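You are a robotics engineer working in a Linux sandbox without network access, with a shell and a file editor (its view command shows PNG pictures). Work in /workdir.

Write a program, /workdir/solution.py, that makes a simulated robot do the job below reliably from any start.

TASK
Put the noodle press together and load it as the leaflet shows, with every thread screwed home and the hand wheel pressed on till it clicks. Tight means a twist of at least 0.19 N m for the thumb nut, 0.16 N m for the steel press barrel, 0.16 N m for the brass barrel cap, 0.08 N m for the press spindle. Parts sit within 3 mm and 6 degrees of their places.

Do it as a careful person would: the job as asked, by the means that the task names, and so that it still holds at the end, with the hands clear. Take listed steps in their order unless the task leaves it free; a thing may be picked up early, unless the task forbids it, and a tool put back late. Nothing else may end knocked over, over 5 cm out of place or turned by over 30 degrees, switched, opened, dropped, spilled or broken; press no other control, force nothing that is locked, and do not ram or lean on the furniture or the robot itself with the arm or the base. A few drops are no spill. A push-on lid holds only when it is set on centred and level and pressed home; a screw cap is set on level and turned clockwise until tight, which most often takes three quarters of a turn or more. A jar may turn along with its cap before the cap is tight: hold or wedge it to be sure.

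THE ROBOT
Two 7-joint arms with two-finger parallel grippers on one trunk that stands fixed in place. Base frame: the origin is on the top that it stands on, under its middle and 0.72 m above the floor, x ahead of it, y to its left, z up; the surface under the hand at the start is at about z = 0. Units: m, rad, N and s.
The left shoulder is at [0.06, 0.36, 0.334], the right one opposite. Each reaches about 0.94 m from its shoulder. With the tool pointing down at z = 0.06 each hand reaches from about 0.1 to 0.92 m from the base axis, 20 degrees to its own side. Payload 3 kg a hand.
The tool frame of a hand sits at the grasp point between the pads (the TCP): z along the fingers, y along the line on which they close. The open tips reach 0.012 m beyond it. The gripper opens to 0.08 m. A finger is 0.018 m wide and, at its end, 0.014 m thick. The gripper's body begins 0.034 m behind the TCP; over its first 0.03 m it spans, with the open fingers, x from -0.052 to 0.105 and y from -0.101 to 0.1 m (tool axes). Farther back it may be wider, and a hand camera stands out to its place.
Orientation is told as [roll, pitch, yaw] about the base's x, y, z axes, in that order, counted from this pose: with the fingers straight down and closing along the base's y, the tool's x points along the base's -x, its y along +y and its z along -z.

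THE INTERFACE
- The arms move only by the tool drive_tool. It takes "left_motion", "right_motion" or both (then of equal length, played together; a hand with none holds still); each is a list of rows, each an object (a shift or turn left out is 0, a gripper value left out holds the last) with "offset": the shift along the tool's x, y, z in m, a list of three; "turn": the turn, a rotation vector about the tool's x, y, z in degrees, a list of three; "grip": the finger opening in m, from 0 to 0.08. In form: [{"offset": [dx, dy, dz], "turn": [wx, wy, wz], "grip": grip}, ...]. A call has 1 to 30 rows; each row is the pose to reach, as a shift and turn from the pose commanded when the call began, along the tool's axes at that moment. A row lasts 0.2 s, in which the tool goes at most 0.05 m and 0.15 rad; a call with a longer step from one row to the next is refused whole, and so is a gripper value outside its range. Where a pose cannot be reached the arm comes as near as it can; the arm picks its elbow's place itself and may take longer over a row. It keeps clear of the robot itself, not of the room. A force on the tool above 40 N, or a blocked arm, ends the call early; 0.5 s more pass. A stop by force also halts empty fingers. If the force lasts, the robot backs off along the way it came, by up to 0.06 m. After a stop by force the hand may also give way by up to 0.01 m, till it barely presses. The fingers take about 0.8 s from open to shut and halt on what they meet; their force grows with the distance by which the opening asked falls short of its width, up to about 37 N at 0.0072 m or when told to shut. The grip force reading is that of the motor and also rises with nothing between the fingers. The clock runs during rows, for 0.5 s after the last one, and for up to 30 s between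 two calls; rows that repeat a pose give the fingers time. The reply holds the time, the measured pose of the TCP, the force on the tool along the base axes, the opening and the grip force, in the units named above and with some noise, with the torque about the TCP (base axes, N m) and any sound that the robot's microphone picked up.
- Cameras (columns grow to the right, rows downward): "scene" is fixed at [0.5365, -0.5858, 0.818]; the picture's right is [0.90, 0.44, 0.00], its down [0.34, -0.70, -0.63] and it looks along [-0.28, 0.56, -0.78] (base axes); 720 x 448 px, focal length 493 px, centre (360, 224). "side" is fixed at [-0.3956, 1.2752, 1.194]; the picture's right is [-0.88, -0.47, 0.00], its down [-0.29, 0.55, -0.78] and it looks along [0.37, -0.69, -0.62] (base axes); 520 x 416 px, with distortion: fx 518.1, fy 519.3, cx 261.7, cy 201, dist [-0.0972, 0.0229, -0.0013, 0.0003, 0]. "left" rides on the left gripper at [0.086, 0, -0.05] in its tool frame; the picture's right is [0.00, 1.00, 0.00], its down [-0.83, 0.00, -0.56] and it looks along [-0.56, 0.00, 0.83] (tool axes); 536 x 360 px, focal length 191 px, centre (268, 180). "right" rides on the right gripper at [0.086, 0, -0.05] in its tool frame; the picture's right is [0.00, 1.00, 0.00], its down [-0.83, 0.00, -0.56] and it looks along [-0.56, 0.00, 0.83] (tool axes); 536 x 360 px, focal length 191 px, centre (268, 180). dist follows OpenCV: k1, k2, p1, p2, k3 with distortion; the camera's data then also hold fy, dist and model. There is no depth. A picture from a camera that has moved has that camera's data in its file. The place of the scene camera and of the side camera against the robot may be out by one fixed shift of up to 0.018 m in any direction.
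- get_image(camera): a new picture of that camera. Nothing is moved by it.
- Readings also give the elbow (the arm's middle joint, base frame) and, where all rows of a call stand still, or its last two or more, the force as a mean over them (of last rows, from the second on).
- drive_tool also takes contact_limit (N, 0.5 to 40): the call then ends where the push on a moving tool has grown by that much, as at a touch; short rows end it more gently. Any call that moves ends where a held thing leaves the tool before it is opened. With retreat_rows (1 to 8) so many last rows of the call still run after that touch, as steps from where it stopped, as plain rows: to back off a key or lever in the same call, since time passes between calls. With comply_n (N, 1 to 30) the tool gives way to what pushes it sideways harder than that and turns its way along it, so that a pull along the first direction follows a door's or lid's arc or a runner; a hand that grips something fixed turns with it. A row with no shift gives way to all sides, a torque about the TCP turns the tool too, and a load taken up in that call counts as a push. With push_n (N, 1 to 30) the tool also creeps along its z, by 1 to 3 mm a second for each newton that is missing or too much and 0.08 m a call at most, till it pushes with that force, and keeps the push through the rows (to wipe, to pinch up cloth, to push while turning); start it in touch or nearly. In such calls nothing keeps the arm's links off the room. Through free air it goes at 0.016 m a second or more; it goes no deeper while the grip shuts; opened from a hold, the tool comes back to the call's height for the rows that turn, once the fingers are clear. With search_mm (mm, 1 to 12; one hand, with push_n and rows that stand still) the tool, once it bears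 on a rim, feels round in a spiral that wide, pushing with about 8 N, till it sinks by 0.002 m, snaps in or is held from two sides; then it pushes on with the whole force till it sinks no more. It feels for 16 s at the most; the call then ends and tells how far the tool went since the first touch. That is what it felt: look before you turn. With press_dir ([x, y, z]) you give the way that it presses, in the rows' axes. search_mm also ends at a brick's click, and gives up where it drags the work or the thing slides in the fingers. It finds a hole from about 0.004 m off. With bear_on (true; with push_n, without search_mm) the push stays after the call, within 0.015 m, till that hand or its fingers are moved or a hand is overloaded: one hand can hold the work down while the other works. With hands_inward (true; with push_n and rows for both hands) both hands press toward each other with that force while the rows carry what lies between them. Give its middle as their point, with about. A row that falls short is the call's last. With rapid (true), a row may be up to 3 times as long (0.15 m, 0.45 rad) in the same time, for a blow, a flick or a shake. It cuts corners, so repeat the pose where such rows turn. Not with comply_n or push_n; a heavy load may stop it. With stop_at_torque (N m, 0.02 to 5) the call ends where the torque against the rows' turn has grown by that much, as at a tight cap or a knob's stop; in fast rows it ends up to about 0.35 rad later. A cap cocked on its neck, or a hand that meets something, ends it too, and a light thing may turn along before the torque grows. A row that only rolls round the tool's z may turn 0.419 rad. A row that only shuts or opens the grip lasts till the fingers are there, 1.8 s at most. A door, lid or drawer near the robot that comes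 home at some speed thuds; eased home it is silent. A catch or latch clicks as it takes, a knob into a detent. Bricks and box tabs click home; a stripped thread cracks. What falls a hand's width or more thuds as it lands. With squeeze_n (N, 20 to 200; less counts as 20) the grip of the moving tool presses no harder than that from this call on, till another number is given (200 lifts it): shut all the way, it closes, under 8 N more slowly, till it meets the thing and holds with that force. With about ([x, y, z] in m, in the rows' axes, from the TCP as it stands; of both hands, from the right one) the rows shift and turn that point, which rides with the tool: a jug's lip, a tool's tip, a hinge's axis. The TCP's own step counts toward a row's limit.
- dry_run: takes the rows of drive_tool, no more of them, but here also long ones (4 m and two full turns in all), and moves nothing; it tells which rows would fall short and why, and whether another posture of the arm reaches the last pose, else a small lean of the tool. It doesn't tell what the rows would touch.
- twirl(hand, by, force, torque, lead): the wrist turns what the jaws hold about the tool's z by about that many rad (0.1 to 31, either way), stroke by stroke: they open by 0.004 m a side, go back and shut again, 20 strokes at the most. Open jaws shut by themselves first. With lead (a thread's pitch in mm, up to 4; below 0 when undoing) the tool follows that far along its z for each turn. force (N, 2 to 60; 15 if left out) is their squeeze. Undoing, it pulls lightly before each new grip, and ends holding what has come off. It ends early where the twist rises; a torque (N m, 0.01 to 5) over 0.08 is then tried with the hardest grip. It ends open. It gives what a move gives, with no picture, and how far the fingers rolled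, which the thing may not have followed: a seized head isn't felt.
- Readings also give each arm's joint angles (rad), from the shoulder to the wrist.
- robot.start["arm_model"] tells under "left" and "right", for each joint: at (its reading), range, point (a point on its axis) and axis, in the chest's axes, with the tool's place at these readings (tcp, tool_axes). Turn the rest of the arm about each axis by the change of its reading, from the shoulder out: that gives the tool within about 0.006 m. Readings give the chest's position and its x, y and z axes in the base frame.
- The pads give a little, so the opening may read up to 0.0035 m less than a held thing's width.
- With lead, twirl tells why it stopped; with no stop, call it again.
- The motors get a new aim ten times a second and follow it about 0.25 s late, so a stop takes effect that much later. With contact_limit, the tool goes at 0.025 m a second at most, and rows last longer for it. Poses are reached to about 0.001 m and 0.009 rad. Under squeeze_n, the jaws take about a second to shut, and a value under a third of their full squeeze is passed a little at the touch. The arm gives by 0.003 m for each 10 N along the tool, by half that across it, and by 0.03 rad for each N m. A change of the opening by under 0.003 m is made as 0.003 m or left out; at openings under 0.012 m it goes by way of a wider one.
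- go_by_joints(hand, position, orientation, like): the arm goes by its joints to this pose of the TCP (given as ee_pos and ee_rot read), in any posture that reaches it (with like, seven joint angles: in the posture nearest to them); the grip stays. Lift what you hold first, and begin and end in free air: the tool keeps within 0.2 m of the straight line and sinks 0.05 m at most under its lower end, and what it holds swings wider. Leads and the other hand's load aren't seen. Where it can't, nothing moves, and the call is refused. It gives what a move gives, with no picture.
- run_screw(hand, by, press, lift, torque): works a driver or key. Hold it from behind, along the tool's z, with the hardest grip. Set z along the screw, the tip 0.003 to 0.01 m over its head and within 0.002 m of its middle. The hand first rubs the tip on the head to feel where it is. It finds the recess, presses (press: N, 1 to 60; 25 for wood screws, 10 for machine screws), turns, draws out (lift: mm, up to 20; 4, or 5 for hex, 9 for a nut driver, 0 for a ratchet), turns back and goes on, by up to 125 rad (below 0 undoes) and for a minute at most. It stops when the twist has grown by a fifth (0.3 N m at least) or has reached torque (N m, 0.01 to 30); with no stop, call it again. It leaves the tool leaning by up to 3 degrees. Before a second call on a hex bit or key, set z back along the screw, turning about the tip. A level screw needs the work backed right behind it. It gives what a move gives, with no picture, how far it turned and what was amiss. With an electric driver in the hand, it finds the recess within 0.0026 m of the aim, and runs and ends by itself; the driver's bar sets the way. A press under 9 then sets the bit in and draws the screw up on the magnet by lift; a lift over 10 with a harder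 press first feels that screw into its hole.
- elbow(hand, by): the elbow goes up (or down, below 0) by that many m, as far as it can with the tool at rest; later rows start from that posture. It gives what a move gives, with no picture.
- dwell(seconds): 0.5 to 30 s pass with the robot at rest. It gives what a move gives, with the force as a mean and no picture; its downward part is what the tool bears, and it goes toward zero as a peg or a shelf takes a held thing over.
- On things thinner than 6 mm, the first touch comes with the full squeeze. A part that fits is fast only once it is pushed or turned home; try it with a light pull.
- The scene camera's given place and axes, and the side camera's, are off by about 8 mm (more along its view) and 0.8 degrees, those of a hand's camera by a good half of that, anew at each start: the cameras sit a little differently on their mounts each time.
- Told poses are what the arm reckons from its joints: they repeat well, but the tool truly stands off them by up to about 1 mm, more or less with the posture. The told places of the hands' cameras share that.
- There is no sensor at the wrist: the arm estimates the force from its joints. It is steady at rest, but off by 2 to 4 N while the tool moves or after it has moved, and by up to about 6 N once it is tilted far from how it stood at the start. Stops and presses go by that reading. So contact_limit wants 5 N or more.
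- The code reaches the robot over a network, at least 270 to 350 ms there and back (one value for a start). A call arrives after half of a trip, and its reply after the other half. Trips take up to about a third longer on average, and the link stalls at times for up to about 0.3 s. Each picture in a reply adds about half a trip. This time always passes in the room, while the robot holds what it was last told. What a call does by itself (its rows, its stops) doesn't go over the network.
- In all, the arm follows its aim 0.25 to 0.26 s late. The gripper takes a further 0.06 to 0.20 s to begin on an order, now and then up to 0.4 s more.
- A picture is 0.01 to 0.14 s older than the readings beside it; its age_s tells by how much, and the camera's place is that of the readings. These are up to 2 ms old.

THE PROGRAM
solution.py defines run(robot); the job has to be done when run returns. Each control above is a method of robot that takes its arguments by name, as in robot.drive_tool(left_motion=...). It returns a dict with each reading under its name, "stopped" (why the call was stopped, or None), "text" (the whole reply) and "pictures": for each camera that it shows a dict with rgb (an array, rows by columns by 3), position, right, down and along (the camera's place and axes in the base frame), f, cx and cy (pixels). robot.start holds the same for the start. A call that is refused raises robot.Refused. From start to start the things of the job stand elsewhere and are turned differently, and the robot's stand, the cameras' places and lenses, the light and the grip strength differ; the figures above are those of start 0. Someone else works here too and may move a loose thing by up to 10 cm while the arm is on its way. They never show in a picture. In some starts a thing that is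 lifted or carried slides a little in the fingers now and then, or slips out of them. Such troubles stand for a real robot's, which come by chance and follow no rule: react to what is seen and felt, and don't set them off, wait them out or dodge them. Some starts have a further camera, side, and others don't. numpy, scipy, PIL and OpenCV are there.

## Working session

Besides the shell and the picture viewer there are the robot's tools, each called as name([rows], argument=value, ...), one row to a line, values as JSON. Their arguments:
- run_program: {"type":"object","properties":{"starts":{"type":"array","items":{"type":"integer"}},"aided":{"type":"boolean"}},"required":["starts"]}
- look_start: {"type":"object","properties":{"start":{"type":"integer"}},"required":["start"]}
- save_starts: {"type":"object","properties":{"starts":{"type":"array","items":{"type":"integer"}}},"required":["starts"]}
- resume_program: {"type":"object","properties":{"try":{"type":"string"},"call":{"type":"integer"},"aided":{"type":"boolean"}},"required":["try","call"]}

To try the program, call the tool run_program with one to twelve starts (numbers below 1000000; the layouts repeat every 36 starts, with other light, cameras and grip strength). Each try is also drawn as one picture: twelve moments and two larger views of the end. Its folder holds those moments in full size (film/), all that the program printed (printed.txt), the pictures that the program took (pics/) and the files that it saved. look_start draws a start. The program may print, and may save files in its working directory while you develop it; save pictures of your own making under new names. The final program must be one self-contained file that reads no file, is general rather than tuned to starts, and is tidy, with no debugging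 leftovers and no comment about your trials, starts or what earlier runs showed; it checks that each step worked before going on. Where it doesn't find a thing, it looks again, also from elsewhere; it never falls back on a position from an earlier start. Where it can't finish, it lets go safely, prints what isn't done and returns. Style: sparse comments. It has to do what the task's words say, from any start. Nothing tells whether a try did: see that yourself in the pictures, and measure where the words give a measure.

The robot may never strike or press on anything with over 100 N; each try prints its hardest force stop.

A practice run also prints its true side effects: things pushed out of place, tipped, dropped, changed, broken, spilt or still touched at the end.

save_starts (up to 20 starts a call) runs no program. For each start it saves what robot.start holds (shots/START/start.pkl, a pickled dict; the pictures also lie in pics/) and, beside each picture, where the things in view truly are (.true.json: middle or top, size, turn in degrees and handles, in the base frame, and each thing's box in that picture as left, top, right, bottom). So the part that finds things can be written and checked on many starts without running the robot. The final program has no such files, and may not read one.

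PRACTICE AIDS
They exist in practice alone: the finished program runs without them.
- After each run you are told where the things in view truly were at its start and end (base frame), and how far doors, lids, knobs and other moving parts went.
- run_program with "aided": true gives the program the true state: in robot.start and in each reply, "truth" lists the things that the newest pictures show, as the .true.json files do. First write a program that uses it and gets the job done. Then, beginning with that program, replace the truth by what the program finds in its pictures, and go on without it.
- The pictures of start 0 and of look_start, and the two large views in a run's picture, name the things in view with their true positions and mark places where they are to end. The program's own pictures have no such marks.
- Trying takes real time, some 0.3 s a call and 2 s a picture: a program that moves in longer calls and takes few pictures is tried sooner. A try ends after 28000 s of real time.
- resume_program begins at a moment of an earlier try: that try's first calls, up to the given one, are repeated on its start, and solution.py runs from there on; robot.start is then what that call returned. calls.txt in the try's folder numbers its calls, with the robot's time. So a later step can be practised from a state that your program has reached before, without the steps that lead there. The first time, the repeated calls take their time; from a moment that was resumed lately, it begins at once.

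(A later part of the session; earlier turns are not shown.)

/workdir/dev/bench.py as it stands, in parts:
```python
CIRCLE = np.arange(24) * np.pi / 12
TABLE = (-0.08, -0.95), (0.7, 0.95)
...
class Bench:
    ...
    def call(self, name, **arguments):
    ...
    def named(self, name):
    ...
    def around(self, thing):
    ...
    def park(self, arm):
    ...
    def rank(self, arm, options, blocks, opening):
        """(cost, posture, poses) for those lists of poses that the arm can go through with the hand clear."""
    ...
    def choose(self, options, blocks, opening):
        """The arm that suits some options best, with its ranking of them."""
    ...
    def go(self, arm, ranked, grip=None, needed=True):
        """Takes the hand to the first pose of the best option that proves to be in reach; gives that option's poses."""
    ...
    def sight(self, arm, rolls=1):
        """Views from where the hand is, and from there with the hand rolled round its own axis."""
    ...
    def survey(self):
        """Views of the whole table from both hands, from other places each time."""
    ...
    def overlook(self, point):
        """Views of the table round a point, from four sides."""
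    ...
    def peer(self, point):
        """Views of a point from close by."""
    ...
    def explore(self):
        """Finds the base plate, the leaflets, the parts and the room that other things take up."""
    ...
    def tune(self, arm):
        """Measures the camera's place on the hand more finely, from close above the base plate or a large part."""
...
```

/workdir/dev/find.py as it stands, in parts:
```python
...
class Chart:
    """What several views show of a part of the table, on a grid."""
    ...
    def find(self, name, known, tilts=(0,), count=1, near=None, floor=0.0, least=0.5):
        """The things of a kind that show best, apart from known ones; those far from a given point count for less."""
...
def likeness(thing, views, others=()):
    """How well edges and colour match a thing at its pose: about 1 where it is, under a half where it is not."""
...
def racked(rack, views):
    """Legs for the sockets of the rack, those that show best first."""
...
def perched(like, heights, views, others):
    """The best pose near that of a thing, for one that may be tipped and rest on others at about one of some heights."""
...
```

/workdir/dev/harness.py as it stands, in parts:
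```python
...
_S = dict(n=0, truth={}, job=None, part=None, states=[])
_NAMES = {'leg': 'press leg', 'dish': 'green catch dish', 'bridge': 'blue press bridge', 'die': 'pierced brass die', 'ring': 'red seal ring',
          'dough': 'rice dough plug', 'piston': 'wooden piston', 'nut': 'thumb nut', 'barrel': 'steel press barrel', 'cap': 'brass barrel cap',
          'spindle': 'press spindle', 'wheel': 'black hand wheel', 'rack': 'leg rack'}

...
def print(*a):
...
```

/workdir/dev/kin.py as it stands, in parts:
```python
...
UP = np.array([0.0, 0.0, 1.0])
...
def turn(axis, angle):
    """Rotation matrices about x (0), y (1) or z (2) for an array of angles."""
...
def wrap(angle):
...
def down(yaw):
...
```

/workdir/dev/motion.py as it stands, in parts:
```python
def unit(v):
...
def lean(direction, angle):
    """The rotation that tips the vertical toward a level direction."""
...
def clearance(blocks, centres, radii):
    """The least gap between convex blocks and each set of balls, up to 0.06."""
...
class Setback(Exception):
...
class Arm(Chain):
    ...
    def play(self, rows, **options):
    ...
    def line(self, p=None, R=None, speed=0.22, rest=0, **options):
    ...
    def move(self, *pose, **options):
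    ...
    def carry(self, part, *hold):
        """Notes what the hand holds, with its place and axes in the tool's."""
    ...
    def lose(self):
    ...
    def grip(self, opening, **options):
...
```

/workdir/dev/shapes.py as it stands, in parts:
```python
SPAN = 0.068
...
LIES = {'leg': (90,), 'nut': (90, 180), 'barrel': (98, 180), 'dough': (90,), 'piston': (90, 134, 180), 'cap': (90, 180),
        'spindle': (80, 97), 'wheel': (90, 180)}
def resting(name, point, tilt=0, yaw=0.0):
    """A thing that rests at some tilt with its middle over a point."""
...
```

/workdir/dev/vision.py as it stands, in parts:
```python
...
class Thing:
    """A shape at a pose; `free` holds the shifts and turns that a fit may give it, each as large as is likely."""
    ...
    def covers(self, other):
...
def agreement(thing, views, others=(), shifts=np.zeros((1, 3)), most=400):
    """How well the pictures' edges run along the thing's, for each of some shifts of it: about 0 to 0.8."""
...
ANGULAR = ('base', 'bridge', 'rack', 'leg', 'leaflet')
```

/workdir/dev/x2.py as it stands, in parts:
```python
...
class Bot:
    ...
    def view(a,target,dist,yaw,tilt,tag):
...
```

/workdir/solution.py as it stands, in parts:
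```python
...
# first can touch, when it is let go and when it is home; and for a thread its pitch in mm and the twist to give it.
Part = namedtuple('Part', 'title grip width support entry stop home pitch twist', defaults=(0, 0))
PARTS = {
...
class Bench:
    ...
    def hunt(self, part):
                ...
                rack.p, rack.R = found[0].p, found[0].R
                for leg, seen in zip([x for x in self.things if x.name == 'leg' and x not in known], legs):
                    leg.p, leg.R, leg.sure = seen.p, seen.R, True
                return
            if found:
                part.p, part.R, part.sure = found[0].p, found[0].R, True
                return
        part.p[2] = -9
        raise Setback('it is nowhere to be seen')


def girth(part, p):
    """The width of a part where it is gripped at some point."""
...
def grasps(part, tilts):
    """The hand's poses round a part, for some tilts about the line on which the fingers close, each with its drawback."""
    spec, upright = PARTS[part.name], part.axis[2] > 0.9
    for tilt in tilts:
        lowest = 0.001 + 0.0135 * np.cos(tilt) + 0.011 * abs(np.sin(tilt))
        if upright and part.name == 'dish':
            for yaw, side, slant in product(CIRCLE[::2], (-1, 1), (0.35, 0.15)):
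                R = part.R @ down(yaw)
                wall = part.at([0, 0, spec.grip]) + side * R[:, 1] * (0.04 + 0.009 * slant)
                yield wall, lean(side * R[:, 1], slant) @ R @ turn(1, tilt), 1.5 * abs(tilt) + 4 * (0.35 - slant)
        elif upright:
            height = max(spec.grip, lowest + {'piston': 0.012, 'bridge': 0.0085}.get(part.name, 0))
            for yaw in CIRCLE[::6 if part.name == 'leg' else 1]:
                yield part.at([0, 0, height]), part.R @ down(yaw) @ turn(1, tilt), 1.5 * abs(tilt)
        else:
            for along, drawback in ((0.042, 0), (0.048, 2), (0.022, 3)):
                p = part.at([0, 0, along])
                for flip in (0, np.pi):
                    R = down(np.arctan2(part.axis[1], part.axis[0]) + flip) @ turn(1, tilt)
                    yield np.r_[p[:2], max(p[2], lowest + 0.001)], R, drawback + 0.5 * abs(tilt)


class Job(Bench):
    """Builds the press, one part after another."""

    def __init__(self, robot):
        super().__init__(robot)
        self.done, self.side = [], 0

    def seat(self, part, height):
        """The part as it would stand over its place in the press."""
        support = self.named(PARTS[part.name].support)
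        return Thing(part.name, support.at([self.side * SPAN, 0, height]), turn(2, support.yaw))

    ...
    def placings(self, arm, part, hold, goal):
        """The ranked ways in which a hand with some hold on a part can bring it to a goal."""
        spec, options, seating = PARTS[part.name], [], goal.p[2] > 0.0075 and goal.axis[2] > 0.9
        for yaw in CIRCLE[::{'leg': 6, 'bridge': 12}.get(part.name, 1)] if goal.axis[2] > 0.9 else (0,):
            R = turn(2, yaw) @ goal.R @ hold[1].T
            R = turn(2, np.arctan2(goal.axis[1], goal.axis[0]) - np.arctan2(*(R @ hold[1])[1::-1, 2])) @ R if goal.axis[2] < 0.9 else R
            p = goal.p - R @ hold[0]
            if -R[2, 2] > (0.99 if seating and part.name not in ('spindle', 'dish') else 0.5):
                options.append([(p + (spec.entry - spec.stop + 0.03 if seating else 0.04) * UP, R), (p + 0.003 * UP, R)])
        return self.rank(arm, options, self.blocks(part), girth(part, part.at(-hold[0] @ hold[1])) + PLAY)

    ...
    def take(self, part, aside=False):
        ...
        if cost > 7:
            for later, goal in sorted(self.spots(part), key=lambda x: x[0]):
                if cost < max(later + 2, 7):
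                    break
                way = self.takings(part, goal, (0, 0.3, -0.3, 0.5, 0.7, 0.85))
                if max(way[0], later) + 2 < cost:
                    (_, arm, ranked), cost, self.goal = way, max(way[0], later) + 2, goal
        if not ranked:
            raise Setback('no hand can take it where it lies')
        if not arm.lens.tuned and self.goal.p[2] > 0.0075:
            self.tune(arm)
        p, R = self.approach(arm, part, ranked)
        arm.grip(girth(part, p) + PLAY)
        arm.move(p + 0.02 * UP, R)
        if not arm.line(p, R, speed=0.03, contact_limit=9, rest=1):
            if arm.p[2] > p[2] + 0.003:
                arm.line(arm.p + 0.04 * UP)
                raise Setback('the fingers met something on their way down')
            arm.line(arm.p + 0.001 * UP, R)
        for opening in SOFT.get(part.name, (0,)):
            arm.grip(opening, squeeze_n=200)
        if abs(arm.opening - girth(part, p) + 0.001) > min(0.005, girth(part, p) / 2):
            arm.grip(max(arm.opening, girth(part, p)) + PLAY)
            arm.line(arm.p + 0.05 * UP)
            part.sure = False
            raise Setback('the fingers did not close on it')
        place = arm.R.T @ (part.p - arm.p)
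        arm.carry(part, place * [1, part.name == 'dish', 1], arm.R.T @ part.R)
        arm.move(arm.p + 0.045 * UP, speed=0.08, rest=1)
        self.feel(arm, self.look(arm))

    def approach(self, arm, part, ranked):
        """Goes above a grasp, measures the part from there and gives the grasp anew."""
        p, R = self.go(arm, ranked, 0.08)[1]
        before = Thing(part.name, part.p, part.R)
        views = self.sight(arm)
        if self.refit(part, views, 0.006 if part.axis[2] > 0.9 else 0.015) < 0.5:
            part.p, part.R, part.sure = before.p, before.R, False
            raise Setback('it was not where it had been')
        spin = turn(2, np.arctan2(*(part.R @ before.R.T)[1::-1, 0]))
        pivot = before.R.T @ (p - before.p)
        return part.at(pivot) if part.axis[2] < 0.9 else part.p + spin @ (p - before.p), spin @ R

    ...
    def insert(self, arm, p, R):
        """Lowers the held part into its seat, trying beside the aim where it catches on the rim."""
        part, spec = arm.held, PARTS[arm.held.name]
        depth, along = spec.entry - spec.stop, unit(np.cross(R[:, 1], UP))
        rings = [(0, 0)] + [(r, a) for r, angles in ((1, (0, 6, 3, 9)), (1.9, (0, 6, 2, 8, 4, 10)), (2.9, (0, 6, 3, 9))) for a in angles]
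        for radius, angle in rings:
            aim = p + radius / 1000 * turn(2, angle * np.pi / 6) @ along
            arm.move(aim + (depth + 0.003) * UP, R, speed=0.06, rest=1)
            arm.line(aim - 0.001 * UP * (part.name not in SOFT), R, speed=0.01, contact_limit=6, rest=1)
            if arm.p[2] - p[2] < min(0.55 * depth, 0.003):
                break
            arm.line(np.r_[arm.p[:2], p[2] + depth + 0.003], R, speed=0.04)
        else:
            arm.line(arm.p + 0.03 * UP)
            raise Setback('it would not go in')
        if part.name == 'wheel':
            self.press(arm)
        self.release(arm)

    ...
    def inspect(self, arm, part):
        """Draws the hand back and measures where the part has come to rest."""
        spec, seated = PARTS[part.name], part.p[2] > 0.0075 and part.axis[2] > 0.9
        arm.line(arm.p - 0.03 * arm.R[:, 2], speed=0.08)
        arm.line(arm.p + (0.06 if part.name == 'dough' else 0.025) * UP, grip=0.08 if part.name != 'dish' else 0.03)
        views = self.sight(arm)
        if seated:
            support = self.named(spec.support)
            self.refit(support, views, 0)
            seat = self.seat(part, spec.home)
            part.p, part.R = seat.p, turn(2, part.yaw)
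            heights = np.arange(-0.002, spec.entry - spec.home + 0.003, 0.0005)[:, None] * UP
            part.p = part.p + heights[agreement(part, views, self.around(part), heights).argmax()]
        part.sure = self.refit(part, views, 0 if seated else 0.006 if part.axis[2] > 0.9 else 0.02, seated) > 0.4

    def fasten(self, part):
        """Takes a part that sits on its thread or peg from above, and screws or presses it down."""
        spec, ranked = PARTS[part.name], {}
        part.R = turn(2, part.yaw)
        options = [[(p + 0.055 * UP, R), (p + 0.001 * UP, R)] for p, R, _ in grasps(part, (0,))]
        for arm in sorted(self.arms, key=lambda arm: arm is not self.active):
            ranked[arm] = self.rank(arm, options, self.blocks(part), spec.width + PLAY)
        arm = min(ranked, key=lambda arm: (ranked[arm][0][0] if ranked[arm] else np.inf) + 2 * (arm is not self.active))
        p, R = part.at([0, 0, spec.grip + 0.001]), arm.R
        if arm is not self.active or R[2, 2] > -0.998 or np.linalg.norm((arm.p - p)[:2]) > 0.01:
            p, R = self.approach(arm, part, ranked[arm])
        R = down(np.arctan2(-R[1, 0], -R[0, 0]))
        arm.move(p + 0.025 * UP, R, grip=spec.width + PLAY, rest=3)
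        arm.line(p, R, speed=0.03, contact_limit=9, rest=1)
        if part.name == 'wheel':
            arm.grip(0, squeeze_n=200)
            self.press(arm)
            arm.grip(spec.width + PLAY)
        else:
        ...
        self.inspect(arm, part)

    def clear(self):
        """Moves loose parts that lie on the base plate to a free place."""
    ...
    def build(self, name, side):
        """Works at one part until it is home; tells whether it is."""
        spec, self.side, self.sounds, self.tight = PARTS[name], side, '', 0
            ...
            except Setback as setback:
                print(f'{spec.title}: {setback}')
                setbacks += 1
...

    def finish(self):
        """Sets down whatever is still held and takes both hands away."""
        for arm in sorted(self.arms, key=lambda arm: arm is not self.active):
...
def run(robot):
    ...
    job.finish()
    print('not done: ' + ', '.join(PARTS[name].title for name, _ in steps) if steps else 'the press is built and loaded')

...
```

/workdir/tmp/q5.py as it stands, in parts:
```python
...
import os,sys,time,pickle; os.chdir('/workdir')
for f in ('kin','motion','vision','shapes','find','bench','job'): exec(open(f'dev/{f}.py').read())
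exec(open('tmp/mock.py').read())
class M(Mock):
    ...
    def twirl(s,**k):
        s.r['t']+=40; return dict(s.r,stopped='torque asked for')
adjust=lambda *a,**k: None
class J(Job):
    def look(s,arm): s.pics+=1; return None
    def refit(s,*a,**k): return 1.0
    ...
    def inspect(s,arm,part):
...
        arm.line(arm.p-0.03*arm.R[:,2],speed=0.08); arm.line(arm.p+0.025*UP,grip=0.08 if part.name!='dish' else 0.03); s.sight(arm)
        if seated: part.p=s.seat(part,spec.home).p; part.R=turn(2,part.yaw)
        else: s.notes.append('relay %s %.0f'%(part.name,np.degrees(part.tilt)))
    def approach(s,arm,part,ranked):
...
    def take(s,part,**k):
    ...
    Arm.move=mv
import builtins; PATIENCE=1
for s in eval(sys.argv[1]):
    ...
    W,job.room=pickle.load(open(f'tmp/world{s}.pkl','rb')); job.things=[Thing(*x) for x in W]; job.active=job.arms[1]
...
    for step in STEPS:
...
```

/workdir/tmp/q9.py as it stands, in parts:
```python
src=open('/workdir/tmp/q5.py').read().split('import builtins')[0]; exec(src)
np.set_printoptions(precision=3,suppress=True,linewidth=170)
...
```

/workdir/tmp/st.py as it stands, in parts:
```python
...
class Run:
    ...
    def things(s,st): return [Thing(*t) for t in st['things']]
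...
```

```bash
cd /workdir && cat > dev/job.py <<'EOF'


# For each part: the height and width at which it is gripped; the heights of its foot above what carries it when it
# first can touch, when it is let go and when it is home; and for a thread its pitch in mm and the twist to give it.
Part = namedtuple('Part', 'title grip width support entry stop home pitch twist', defaults=(0, 0))
PARTS = {
    'dish': Part('catch dish', 0.024, 0.0065, 'base', 0.0132, 0.01, 0.01),
    'leg': Part('leg', 0.057, 0.014, 'base', 0.03, 0.01, 0.01),
    'bridge': Part('bridge', 0.023, 0.051, 'base', 0.0955, 0.074, 0.074),
    'nut': Part('thumb nut', 0.0145, 0.026, 'bridge', 0.0215, 0.0175, 0.0095, 1.25, 0.28),
    'die': Part('die', 0.0145, 0.044, 'bridge', 0.0195, 0.0175, 0.0095),
    'ring': Part('seal ring', 0.015, 0.0055, 'bridge', 0.0195, 0.0175, 0.0175),
    'barrel': Part('barrel', 0.052, 0.045, 'bridge', 0.0195, 0.0166, 0.012, 1.5, 0.26),
    'dough': Part('dough', 0.034, 0.034, 'barrel', 0.064, 0.045, 0.0065),
    'piston': Part('piston', 0.0265, 0.016, 'barrel', 0.064, 0.052, 0.04),
    'cap': Part('barrel cap', 0.0145, 0.054, 'barrel', 0.064, 0.0583, 0.0542, 1.5, 0.26),
    'spindle': Part('spindle', 0.046, 0.024, 'cap', 0.026, 0.0203, 0.0105, 2.5, 0.13),
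    'wheel': Part('hand wheel', 0.0145, 0.053, 'cap', 0.0695, 0.06, 0.0581),
}
STEPS = (('dish', 0), ('leg', -1), ('leg', 1), ('bridge', 0), ('nut', -1), ('nut', 1), ('die', 0), ('ring', 0),
         ('barrel', 0), ('dough', 0), ('piston', 0), ('cap', 0), ('spindle', 0), ('wheel', 0))
# Parts that are pinched by their wall: its radius and slant. Parts of another width below some height: both of these.
WALLS = {'dish': (0.044, 0.47), 'ring': (0.0198, 0)}
WAISTS = {'spindle': (0.033, 0.0114), 'piston': (0.021, 0.036), 'barrel': (0.035, 0.058)}
SOFT = {'dough': (0.035, 0.032)}
TILTS = (0, 0.3, -0.4, 0.5, 0.7, 0.85, 1.0)
PLAY = 0.011
PATIENCE = 8


def raised(thing):
    return thing.p[2] > 0.0075 and thing.tilt < 0.55


def tips(R):
    """How far the finger tips reach below the TCP."""
    return abs(R[2]) @ [0.011, 0.02, 0.0135]


def pinch(part, p, R):
    """Where fingers that close at a pose meet a part, in its own axes: the middle, the faces' normal and the width."""
    spec, at, across = PARTS[part.name], (p - part.p) @ part.R, R[:, 1] @ part.R
    if abs(across[2]) > 0.8:
        length = part.shape[-1].high[2]
        return length / 2 * UP, np.sign(across[2]) * UP, length
    across = unit(across * (abs(across) == abs(across).max() if part.name == 'leg' else [1, 1, 0]))
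    if part.name in WALLS:
        (radius, slant), side = WALLS[part.name], np.sign(at @ across)
        return side * radius * across + spec.grip * UP, across * np.cos(slant) - side * UP * np.sin(slant), spec.width
    height, width = WAISTS.get(part.name, (-1, 0))
    return at[2] * UP, across, width if at[2] < height else spec.width


def settled(part, p, R):
    """The place and axes, in the tool's, that a part takes when the fingers close on it."""
    middle, normal, _ = pinch(part, p, R)
    axes = Rotation.from_rotvec(np.cross(R.T @ part.R @ normal, [0, 1, 0])).as_matrix() @ R.T @ part.R
    return R.T @ (part.at(middle) - p) * [1, 0, 1] - axes @ middle, axes


def grasps(part, tilts):
    """The hand's poses round a part, for some tilts about the line on which the fingers close, each with its drawback."""
    spec, step = PARTS[part.name], {'piston': 0.012, 'bridge': 0.0085}.get(part.name, 0)
    heading = np.arctan2(part.axis[1], part.axis[0])
    for tilt in tilts:
        lowest = 0.001 + tips(turn(1, tilt))
        if part.name in WALLS:
            radius, slant = WALLS[part.name]
            for yaw, side, less in product(CIRCLE[::2], (-1, 1), (0, 0.12, 0.32) if slant else (0,)):
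                R = part.R @ down(yaw)
                wall = part.at([0, 0, max(spec.grip, lowest)]) + side * R[:, 1] * (radius - 0.009 * less)
                yield wall, lean(side * R[:, 1], slant - less) @ R @ turn(1, tilt), 1.5 * abs(tilt) + 4 * less
        elif not part.lying:
            inverted = part.axis[2] < 0
            p = part.at([0, 0, 0.008 if inverted else max(spec.grip, lowest + step)])
            for yaw in CIRCLE[::6 if part.name == 'leg' else 1]:
                yield np.r_[p[:2], max(p[2], lowest)], part.R @ turn(1, np.pi * inverted) @ down(yaw) @ turn(1, tilt), 1.5 * abs(tilt)
        else:
            places = (((0.042, 0, 0), (0.048, 0, 2), (0.022, 0, 3), (0.0295, np.pi / 2, 3)) if part.name == 'spindle' else
                      ((0.008 if part.tilt > 2 else max(spec.grip, 0.0175 + step), 0, 0),))
            for (along, across, drawback), flip in product(places, (0, np.pi)):
                p = part.at([0, 0, along])
                yield np.r_[p[:2], max(p[2], lowest + 0.001)], down(heading + across + flip) @ turn(1, tilt), drawback + 0.5 * abs(tilt)


class Job(Bench):
    """Builds the press, one part after another."""

    def __init__(self, robot):
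        super().__init__(robot)
        self.done, self.side, self.goal, self.tight, self.fast = [], 0, None, False, False

    def seat(self, part, height):
        """The part as it would stand over its place in the press."""
        support = self.named(PARTS[part.name].support)
        return Thing(part.name, support.at([self.side * SPAN, 0, height]), turn(2, support.yaw))

    def offset(self, part):
        """How far a part is from its home: sideways and upward."""
        away = part.p - self.seat(part, PARTS[part.name].home).p
        return np.linalg.norm(away[:2]), away[2]

    def placings(self, arm, part, hold, goal):
        """The ranked ways in which a hand with some hold on a part can bring it to a goal.

        A part that the hand cannot hold quite as it is to rest is set down on one edge and left to tip.
        """
        spec, seating, ranked = PARTS[part.name], raised(goal), []
        own = turn(2, -np.arctan2(hold[1][2, 1], hold[1][2, 0]) * goal.lying)
        exact, cloud = goal.R @ own @ hold[1].T, goal.cloud()
        width = pinch(Thing(part.name, *hold), np.zeros(3), np.eye(3))[2]
        slant = np.arccos(min(-exact[2, 2], 1))
        most = 0.33 if part.name == 'dish' else 0 if seating or part.name == 'leg' else 0.24
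        for slack in sorted({min(slant, most * f) for f in (0, 0.4, 0.7, 1)}):
            tip = lean(exact[:, 2], slack) if slack else np.eye(3)
            edge = cloud[(cloud @ tip[2]).argmin()]
            p, R = edge + tip @ (goal.p - exact @ hold[0] - edge), tip @ exact
            drop = 0 if seating else max(tips(R) - p[2], 0)
            if drop < 0.006 and slant - slack < (0.14 if seating and part.name not in ('spindle', 'dish') else 1.05):
                above = spec.entry - spec.stop + 0.03 if seating else 0.04
                yaws = (0,) if goal.lying else CIRCLE[::{'leg': 6, 'bridge': 12}.get(part.name, 1)]
                options = [[(goal.p + turn(2, yaw) @ (p - goal.p) + (z + drop) * UP, turn(2, yaw) @ R) for z in (above, 0.003)] for yaw in yaws]
                ranked += [(cost + 6 * slack + 300 * drop, q, poses) for cost, q, poses in self.rank(arm, options, self.blocks(part), width + PLAY)]
            if ranked and min(x[0] for x in ranked) < 3:
                break
        return ranked

    def takings(self, part, goal, tilts):
        """The cost of the best way to move a part to a goal, the arm for it and its ranked grasps."""
        best, blocks = (np.inf, None, []), self.blocks(part)
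        for arm in self.arms:
            onward, ranked = {}, []
            for p, R, drawback in grasps(part, tilts):
                hold = settled(part, p, R)
                kind = tuple(np.round(np.r_[10 * hold[0], hold[1].ravel() if part.name == 'bridge' else hold[1][:, 2]], 2))
                if onward.get(kind) == np.inf:
                    continue
                for cost, q, poses in self.rank(arm, [[(p + 0.05 * UP, R), (p, R)]], blocks, pinch(part, p, R)[2] + PLAY):
                    if kind not in onward:
                        onward[kind] = min([x[0] for x in self.placings(arm, part, hold, goal)], default=np.inf)
                    ranked += [(cost + onward[kind] + drawback, q, poses)] * bool(onward[kind] < np.inf)
            cost = min([x[0] for x in ranked], default=np.inf) + 0.3 * (arm is not self.active)
            best = min(best, (cost, arm, ranked), key=lambda x: x[0])
        return best

    def straight(self, part):
        """As takings, for the way from where a part is straight to its seat."""
        tilts = (0,) if part.tilt < 0.55 else (0.45, 0.6, 0.75) if part.name == 'spindle' else ()
        return self.takings(part, self.seat(part, PARTS[part.name].stop), tilts)

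    def spots(self, part, tilt):
        """Free places on the table for a part at some tilt, each with the cost of going on from there."""
        base, out = self.named('base'), []
        points = np.array([(x, y, 0.004) for x in np.arange(0.12, 0.5, 0.02) for y in base.p[1] + np.arange(-0.4, 0.41, 0.02)])
        room = clearance(self.blocks(part), points[:, None], np.ptp(part.cloud(), axis=0).max() / 2)
        worth = np.minimum(room, 0.045) - 0.1 * np.linalg.norm(points - [0.3, base.p[1] / 3, 0], axis=1)
        worth[(room < 0.012) | (np.linalg.norm(points - part.p, axis=1) < 0.05) & (part is not self.active.held)] = -1
        kept = part.p, part.R
        for _ in range(6):
            if worth.max() > -1:
                point = points[worth.argmax()] * [1, 1, 0]
                worth[np.linalg.norm(points - point, axis=1) < 0.08] = -1
                for yaw in CIRCLE[::3] if 0 < tilt < 180 else CIRCLE[:12:4] if part.name in ANGULAR else (0,):
                    goal = resting(part.name, point, tilt, yaw)
                    part.p, part.R = goal.p, goal.R
                    if tilt == 0 or part.name == 'spindle':
                        out.append((self.straight(part)[0], goal))
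                    else:
                        out.append((self.takings(part, resting(part.name, point), (0.85, -0.4, 1.0))[0] + 4 if tilt < 115 else 18, goal))
        part.p, part.R = kept
        return sorted([x for x in out if x[0] < np.inf], key=lambda x: x[0])

    @staticmethod
    def rests(part):
        """The tilts at which a part may be put down on its way, the nearest to its seat first."""
        side = LIES.get(part.name, (0,))[0]
        return (side,) if part.name == 'spindle' else (0,) if part.tilt < 0.55 else (0, side) if part.tilt < 2 else (side, 180)

    def take(self, part, aside=False):
        """Picks a part up so that it can go to its seat, or else to a better place or rest on the table."""
        self.goal = self.seat(part, PARTS[part.name].stop) if not aside else None
        cost, arm, ranked = (np.inf, None, []) if aside else self.straight(part)
        for tilt in self.rests(part):
            for later, goal in self.spots(part, tilt) if cost > 7 and not (ranked and tilt != self.rests(part)[0]) else ():
                if cost < max(later + 2, 7):
                    break
                way = self.takings(part, goal, TILTS)
                if max(way[0], later) + 2 < cost:
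                    (_, arm, ranked), cost, self.goal = way, max(way[0], later) + 2, goal
        if not ranked:
            raise Setback('no hand can take it where it lies')
        p, R, moved = self.approach(arm, part, ranked)
        if moved:
            return
        width = pinch(part, p, R)[2]
        arm.grip(width + PLAY)
        arm.move(p + 0.025 * UP, R)
        if not arm.line(p, R, speed=0.02, contact_limit=9, rest=1):
            if arm.p[2] > p[2] + 0.003:
                arm.line(arm.p + 0.04 * UP)
                raise Setback('the fingers met something on their way down')
            arm.line(arm.p + 0.001 * UP, R)
        for opening in SOFT.get(part.name, (0,)):
            arm.grip(opening)
        if abs(arm.opening - width + 0.001) > min(0.005, width / 2):
            arm.grip(max(arm.opening, width) + PLAY)
            arm.line(arm.p + 0.05 * UP)
            raise Setback('the fingers did not close on it')
        arm.carry(part, *settled(part, arm.p, arm.R))
        arm.move(arm.p + 0.045 * UP, speed=0.08, rest=1)
        self.feel(arm, self.look(arm))

    def approach(self, arm, part, ranked):
        """Goes above a grasp and measures the part from there; gives the grasp anew, and whether it is much changed."""
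        p, R = self.go(arm, ranked, 0.08)[1]
        before, views = Thing(part.name, part.p, part.R), self.sight(arm)
        for radius in (0.016,) if part.lying else (0.006, 0.016):
            if self.refit(part, views, radius) > 0.5:
                angle = np.arctan2(*(part.R @ before.R.T)[1::-1, 0])
                place = part.at((p - before.p) @ before.R) if part.lying else part.p + turn(2, angle) @ (p - before.p)
                return place, turn(2, angle) @ R, np.linalg.norm(place - p) > 0.006 or abs(angle) > 0.15
            part.p, part.R = before.p, before.R
        part.sure = False
        raise Setback('it was not where it had been')

    def feel(self, arm, view):
        """Measures whether the held part has slid down in the fingers, or is gone."""
        part, (x, y, z) = arm.held, view.R.T
        part.p, part.R = view.p + view.R @ arm.hold[0], view.R @ arm.hold[1]
        width, fall = pinch(part, view.p, view.R)[2], unit(y * y[2] - UP)
        steps = np.arange(-12, 31) * 0.0005
        scores = agreement(part, [view], (), steps[:, None] * fall)
        if scores.max() > 1.25 * scores[abs(steps) < 0.0012].max() + 0.03:
            part.p = part.p + steps[scores.argmax()] * fall
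            part.free = np.array([np.r_[0.001 * fall, 0, 0, 0], np.r_[0, 0, 0, 0.01 * y]])
            adjust([part], [view])
        if part.name == 'bridge':
            part.free = np.array([np.r_[0, 0, 0, 0.01 * z], np.r_[0.0002 * x, 0, 0, 0], np.r_[0.0002 * y, 0, 0, 0]])
            adjust([part], [view])
        score = likeness(part, [view])
        if score < 0.3 and (part.name in SOFT or arm.opening < width - min(0.004, 0.6 * width)):
            arm.lose()
        arm.carry(part, view.R.T @ (part.p - view.p), view.R.T @ part.R)
        return score

    def deliver(self, arm):
        """Brings the held part to its goal, or else to a free place on the table, and lets go of it there."""
        part, spec = arm.held, PARTS[arm.held.name]
        ranked = self.placings(arm, part, arm.hold, self.goal) if self.goal else []
        for tilt in (0, *LIES.get(part.name, ()))[part.name == 'spindle':]:
            for _, goal in self.spots(part, tilt) if not ranked else ():
                if not ranked:
                    self.goal, ranked = goal, self.placings(arm, part, arm.hold, goal)
        goal, self.goal = self.goal, None
        p, R = self.go(arm, ranked)[1]
        wanted = Thing(part.name, p - 0.003 * UP + R @ arm.hold[0], R @ arm.hold[1])
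        views = self.sight(arm, int(raised(goal) and part.name not in WALLS))
        self.feel(arm, views[0])
        if raised(goal):
            part.p = part.p + UP
            self.refit(self.named(spec.support), views, 0.003)
            seat = self.seat(part, spec.stop)
            wanted.moved(np.r_[seat.p - goal.p, wrap(seat.yaw - goal.yaw) * UP])
        R = wanted.R @ arm.hold[1].T
        p = wanted.p - R @ arm.hold[0]
        if raised(goal) and part.name != 'dish':
            self.insert(arm, p, R)
        else:
            arm.move(p + 0.008 * UP, R, speed=0.06, rest=1)
            arm.line(p - 0.001 * UP, R, speed=0.01, contact_limit=6, rest=1)
        if part.name == 'wheel' and raised(goal):
            self.press(arm)
        part.p, part.R = goal.p, goal.R if goal.lying or goal.tilt > 2 else turn(2, wanted.yaw)
        arm.carry(None)
        arm.grip(arm.opening + PLAY)
        self.inspect(arm, part)

    def insert(self, arm, p, R):
        """Lowers the held part into its seat, trying beside the aim where it catches on the rim."""
        spec = PARTS[arm.held.name]
        depth, along = spec.entry - spec.stop, unit(np.cross(R[:, 1], UP))
        rings = [(0, 0)] + [(r, a) for r, angles in ((1, (0, 6, 3, 9)), (1.9, (0, 6, 2, 8, 4, 10)), (2.9, (0, 6))) for a in angles]
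        for radius, angle in rings:
            aim = p + radius / 1000 * turn(2, angle * np.pi / 6) @ along
            arm.move(aim + (depth + 0.003) * UP, R, speed=0.06, rest=1)
            arm.line(aim - 0.001 * UP * (arm.held.name not in SOFT), R, speed=0.01, contact_limit=6, rest=1)
            if arm.p[2] - p[2] < min(0.55 * depth, 0.003):
                return
            arm.line(np.r_[arm.p[:2], p[2] + depth + 0.003], R, speed=0.04)
        arm.line(arm.p + 0.03 * UP)
        raise Setback('it would not go in')

    def press(self, arm):
        """Pushes the held wheel down, harder each time, until it clicks."""
        for force in (14, 22, 30):
            self.fast = 'snap' in self.sounds or 'click' in self.sounds
            if not self.fast:
                arm.play([{}] * 10, push_n=force)
        self.fast = 'snap' in self.sounds or 'click' in self.sounds

    def inspect(self, arm, part):
        """Draws the hand back and measures where the part has come to rest."""
        spec, seated = PARTS[part.name], raised(part)
        part.sure = False
        arm.line(arm.p - 0.03 * arm.R[:, 2], speed=0.08)
        arm.line(arm.p + (0.06 if part.name == 'dough' else 0.025) * UP, grip=0.03 if part.name == 'dish' else 0.08)
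        views = self.sight(arm)
        if seated:
            self.refit(self.named(spec.support), views, 0)
            part.p, part.R = self.seat(part, spec.home).p, turn(2, part.yaw)
            heights = np.arange(-0.002, spec.entry - spec.home + 0.003, 0.0005)[:, None] * UP
            part.p = part.p + heights[agreement(part, views, self.around(part), heights).argmax()]
        part.sure = self.refit(part, views, 0 if seated else 0.02 if part.lying else 0.008, seated) > 0.5

    def fasten(self, part):
        """Takes a part that sits on its thread or peg from above, and screws or presses it down."""
        spec, above = PARTS[part.name], self.offset(part)[1]
        part.R = turn(2, part.yaw)
        options = [[(p + 0.055 * UP, R), (p + 0.001 * UP, R)] for p, R, _ in grasps(part, (0,))]
        arm, ranked = self.choose(options, self.blocks(part), spec.width + PLAY)
        p, R = part.at([0, 0, spec.grip + 0.001]), arm.R
        if arm is not self.active or R[2, 2] > -0.998 or np.linalg.norm((arm.p - p)[:2]) > 0.01:
            p, R, _ = self.approach(arm, part, ranked)
        R = down(np.arctan2(-R[1, 0], -R[0, 0]))
        arm.move(p + 0.025 * UP, R, grip=spec.width + PLAY, rest=3)
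        arm.line(p, R, speed=0.02, contact_limit=9, rest=1)
        if part.name == 'wheel':
            arm.grip(0)
            self.press(arm)
            arm.grip(spec.width + PLAY)
            self.fast = self.fast or above < 0.0008
        else:
            turns = float(np.clip(above / spec.pitch * 2000 * np.pi + 6, 6, 31))
            reply = self.call('twirl', hand=arm.side, by=turns, force=15, torque=spec.twist, lead=spec.pitch)
            stopped = 'torque asked for' in (reply['stopped'] or '')
            # A thread that is tight from the first stroke on gives no rise in the twist.
            self.fast = self.tight and (stopped or above < 0.0015)
            self.tight = stopped or self.fast
        self.inspect(arm, part)

    def seek(self, part, views, low, high, least):
        """The poses, best first, at which some views show a part: on the table, the base plate or the rack."""
        known, base = [x for x in self.things if x is not part], self.named('base')
        chart, tilts = Chart(views, low, high), (0, *LIES.get(part.name, ()))
        found = chart.find(part.name, known, tilts, 3, base.p, 0, least)
        if (base.p[:2] > np.array(low[:2]) - 0.05).all() and (base.p[:2] < np.array(high[:2]) + 0.05).all():
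            plate = Chart(views, base.p - 0.1, base.p + 0.1).find(part.name, known, tilts, 2, base.p, 0.01, least)
            found += [x for x in plate if (abs((x.middle - base.p) @ base.R)[:2] < base.shape[0].high[:2]).all()]
        if part.name == 'leg':
            fixed = [x for x in known if x.name not in ('leg', 'rack') or x in self.done]
            for rack in chart.find('rack', fixed, near=base.p):
                self.things = [x for x in self.things if x.name != 'rack'] + [rack]
                found += [leg for leg in racked(rack, views) if leg.score > 0.5]
        return sorted(found, key=lambda x: -x.score)

    def hunt(self, part):
        """Looks for a part at its seat and round the place where it was last known, and then over the whole table."""
        spec, last, seen = PARTS[part.name], part.middle, []
        seat = self.seat(part, spec.home) if any(x.name == spec.support for x in self.things) else None
        self.things = [x for x in self.things if x is not part]
        if seat and np.linalg.norm((last - seat.p)[:2]) < 0.07:
            heights = {max(spec.entry - spec.home + z, 0) for z in (-1, -0.008, 0, 0.008)}
            seen = perched(seat, heights, self.peer(seat.middle + (spec.entry - spec.home) * UP), self.around(seat))
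        for wide in (False, True):
            if not seen or seen[0].score < 0.6:
                views = self.survey() if wide else self.overlook(last)
                guesses = self.seek(part, views, *(TABLE if wide else (last - 0.22, last + 0.22)), 0.35) if views else []
                for guess in guesses[:3]:
                    if not seen or seen[0].score < 0.6:
                        self.things.append(guess)
                        try:
                            views = self.peer(guess.middle)
                        finally:
                            self.things.remove(guess)
                        seen += self.seek(part, views, guess.middle - 0.12, guess.middle + 0.12, 0.5) if views else [guess]
                        if views and max([x.score for x in seen], default=0) < 0.6:
                            seen += perched(guess, (0.002, 0.01), views, self.around(guess))
                        seen.sort(key=lambda x: -x.score)
        if not seen or seen[0].score < 0.5:
            raise Setback('it is nowhere to be seen')
        part.p, part.R, part.sure = seen[0].p, seen[0].R, True
        # Where the rack has been moved, the leg that was found may be the one that was known elsewhere.
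        for twin in [x for x in self.things if x.name == part.name and x not in self.done and x.covers(part)]:
            twin.p, twin.sure = last * [1, 1, 0], False
        self.things.append(part)

    def prepare(self):
        """Gets to know the table and the cameras, and moves loose parts off the base plate."""
        for _ in range(PATIENCE):
            try:
                if not self.things:
                    self.explore()
                for arm in self.arms[::-1]:
                    self.tune(arm)
                plate = self.named('base').blocks()
                for part in [x for x in self.things if x.name in PARTS]:
                    for _ in range(4):
                        if self.active.held:
                            self.deliver(self.active)
                        elif not part.sure:
                            self.hunt(part)
                        elif clearance(plate, part.cloud(), 0) < 0.003:
                            self.take(part, aside=True)
                return
            except Setback as setback:
                print(setback)

    def build(self, name, side):
        """Works at one part until it is home; tells whether it is."""
        spec, self.side, self.sounds = PARTS[name], side, ''
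        self.tight, self.fast, setbacks = False, not spec.pitch and name != 'wheel', 0
        loose = [x for x in self.things if x.name == name and x not in self.done]
        part = min(loose, key=lambda x: self.offset(x)[0] + (not x.sure), default=Thing(name, self.named('base').p))
        part.sure = part.sure and bool(loose)
        for arm in self.arms:
            arm.failures = 0
        for _ in range(40):
            try:
                aside, above = self.offset(part)
                if self.active.held:
                    self.deliver(self.active)
                elif not part.sure:
                    self.hunt(part)
                elif aside < 0.0025 and part.tilt < 0.09 and abs(above) < 0.002 and self.fast:
                    self.done.append(part)
                    return True
                elif aside < 0.0025 and part.tilt < 0.12 and -0.003 < above < spec.stop - spec.home + 0.002 \
                        and (spec.pitch or name == 'wheel'):
                    self.fasten(part)
                else:
                    self.take(part)
            except Setback as setback:
                print(f'{spec.title}: {setback}')
                setbacks += 1
                if setbacks > PATIENCE:
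                    break
        return False

    def finish(self):
        """Sets down whatever is still held and takes both hands away."""
        for arm in sorted(self.arms, key=lambda arm: arm is not self.active):
            for _ in range(3):
                try:
                    if arm.held:
                        self.goal = None
                        self.deliver(arm)
                    self.park(arm)
                except Setback as setback:
                    print(setback)


def run(robot):
    job, steps = Job(robot), list(STEPS)
    job.prepare()
    while job.things and steps and job.build(*steps[0]):
        steps.pop(0)
    job.finish()
    print('not done: ' + ', '.join(PARTS[name].title for name, _ in steps) if steps else 'the press is built and loaded')
EOF
python3 - <<'EOF'
p='/workdir/tmp/q5.py'; s=open(p).read()
s=s.replace("'find','job')","'find','bench','job')").replace("spec,seated=PARTS[part.name],part.p[2]>0.0075 and part.axis[2]>0.9","spec,seated=PARTS[part.name],raised(part)")
s=s.replace("p,R=super().approach(arm,part,ranked); s.robot.width=girth(part,p); return p,R","p,R,m=super().approach(arm,part,ranked); s.robot.width=pinch(part,p,R)[2]; return p,R,m")
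s=s.replace("LIMIT=1","PATIENCE=1").replace("ok=True; job.clear()","ok=True; job.prepare(); job.notes+=['untuned '+a.side for a in job.arms if not a.lens.tuned]")
s=s.replace("s.notes.append('relay '+part.name)","s.notes.append('relay %s %.0f'%(part.name,np.degrees(part.tilt)))")
open(p,'w').write(s)
EOF
sed -i 's/\.straight(part)/.direct(part)/g; s/def straight(self, part)/def direct(self, part)/' dev/job.py
(OMP_NUM_THREADS=1 timeout 560 python3 tmp/q5.py "[46,55,56,58,36,37]" > tmp/o1.txt 2>&1 &) ; OMP_NUM_THREADS=1 timeout 560 python3 tmp/q5.py "[38,39,40,42,50,41]"; cat tmp/o1.txt
```

```text
38 2 OK cpu 49 sim 1388 calls 568 pics 145 l l r l l l r r r relay barrel 0 l r r r relay cap 0 l l relay spindle 80 r r
39 3 OK cpu 39 sim 1357 calls 566 pics 146 l l l l r l relay nut 0 l l l l l r l relay cap 0 l l relay spindle 80 l l
40 4 OK cpu 14 sim 1255 calls 511 pics 132 l l r r r r l relay die 0 l r r l l l l l
42 6 OK cpu 38 sim 1339 calls 559 pics 142 l relay spindle 80 l r r r r r relay nut 0 r l l relay ring 0 l l l r l l l
50 14 OK cpu 31 sim 1327 calls 558 pics 147 r relay spindle 80 l l l l l relay nut 0 l l l l relay ring 0 l l l l l r r
41 5 BAD cpu 3 sim 131 calls 69 pics 18 l [leg: no hand can take it where it lies] [leg: no hand can take it where it lies] FAILED leg
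46 10 OK cpu 37 sim 1332 calls 548 pics 140 l l l l l r relay nut 0 r r l l l r l l relay spindle 80 l r
55 19 OK cpu 46 sim 1335 calls 546 pics 138 l l l l l r l l l l l relay piston 0 r l [spindle: the left arm found no way] r relay spindle 80 l r
56 20 OK cpu 58 sim 1391 calls 571 pics 145 l l l l r l l relay die 0 l r r r l l l relay spindle 80 r r relay wheel 0 r
```

```bash
cd /workdir; ls; ls dev tmp | head -150; wc -l dev/*.py; cat mk.sh; cat tmp/o1.txt | tail -30
```

```text
__pycache__
dev
dev_old_022
mk.sh
pics
runs
shots
solution.py
start0
tmp
dev:
bench.py
find.py
harness.py
job.py
kin.py
motion.py
shapes.py
vision.py
x1.py
x2.py
x3.py
x3run.py
x4run.py
x5.py
x5run.py
x6run.py
x7run.py
x8.py
x9.py

tmp:
T.pkl
a.png
cal.pkl
cal_012_start36.pkl
cal_012_start37.pkl
cal_012_start38.pkl
cal_012_start39.pkl
cal_012_start40.pkl
cal_012_start41.pkl
cal_012_start42.pkl
cal_012_start43.pkl
cal_012_start44.pkl
cal_012_start45.pkl
cal_012_start46.pkl
cal_012_start47.pkl
cal_018_start48.pkl
cal_018_start49.pkl
cal_018_start50.pkl
cal_018_start51.pkl
cal_018_start52.pkl
cal_018_start53.pkl
cal_018_start54.pkl
cal_018_start55.pkl
cal_018_start56.pkl
cal_018_start57.pkl
cal_018_start58.pkl
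cal_018_start59.pkl
cal_019_start60.pkl
cal_019_start61.pkl
cal_019_start62.pkl
cal_019_start63.pkl
cal_019_start64.pkl
cal_019_start65.pkl
cal_019_start66.pkl
cal_019_start67.pkl
cal_019_start68.pkl
cal_019_start69.pkl
cal_019_start70.pkl
cal_019_start71.pkl
cand36.pkl
cand37.pkl
dryrows.pkl
dv.py
f1.py
f2.py
f3.py
lay.png
lay.py
leaf0.png
lens0.pkl
lg.sh
m0.png
m1.png
m1.py
m2.png
m2.py
m3.py
m4.py
mock.py
mont.py
o1
o1.txt
o2
o2.txt
plan_map.py
plot.py
q1.py
q10.py
q2.py
q3.py
q4.py
q5.py
q6.py
q7.py
q8.py
q9.py
r1.py
r2.py
r3.py
r4.py
r5.py
s1.py
s2.py
s3.py
s4.py
shots.pkl
st.py
start.pkl
state_cap.pkl
state_dough.pkl
state_piston.pkl
state_relay.pkl
state_spindle.pkl
state_spindle_home.pkl
state_spindle_in.pkl
state_survey.pkl
state_wheel.pkl
state_wheel_on.pkl
t1.py
t2.py
t3.py
t5.py
u1.py
u10.py
u11.py
u12.py
u2.py
u3.py
u4.py
u5.py
u6.py
u7.py
u8.py
u9.py
v.py
world36.pkl
world37.pkl
world38.pkl
world39.pkl
world40.pkl
world41.pkl
world42.pkl
world43.pkl
world44.pkl
world45.pkl
world46.pkl
world47.pkl
world48.pkl
   189 dev/bench.py
   196 dev/find.py
   119 dev/harness.py
   458 dev/job.py
    83 dev/kin.py
   278 dev/motion.py
    38 dev/shapes.py
   339 dev/vision.py
    43 dev/x1.py
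    50 dev/x2.py
   120 dev/x3.py
    12 dev/x3run.py
    21 dev/x4run.py
   131 dev/x5.py
    37 dev/x5run.py
    29 dev/x6run.py
    15 dev/x7run.py
    28 dev/x8.py
    32 dev/x9.py
  2218 total
#!/bin/sh
cd /workdir; cat dev/kin.py dev/motion.py dev/vision.py dev/shapes.py dev/find.py dev/bench.py dev/job.py ${1:+dev/harness.py} $2 > solution.py; python3 -m py_compile solution.py && wc -l solution.py
46 10 OK cpu 37 sim 1332 calls 548 pics 140 l l l l l r relay nut 0 r r l l l r l l relay spindle 80 l r
55 19 OK cpu 46 sim 1335 calls 546 pics 138 l l l l l r l l l l l relay piston 0 r l [spindle: the left arm found no way] r relay spindle 80 l r
56 20 OK cpu 58 sim 1391 calls 571 pics 145 l l l l r l l relay die 0 l r r r l l l relay spindle 80 r r relay wheel 0 r
58 22 BAD cpu 162 sim 1073 calls 444 pics 114 l l r r r relay nut 0 r l l l l l r l r [spindle: the right arm found no way] [spindle: the right arm found no way] FAILED spindle [the right arm found no way] [the right arm found no way] [the right arm found no way]
36 0 OK cpu 43 sim 1378 calls 576 pics 148 r l l l r r l relay die 0 l l l l relay dough 0 l r l l relay spindle 80 r r
37 1 OK cpu 11 sim 1275 calls 502 pics 128 r l r r r r r r l l r l r r
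```

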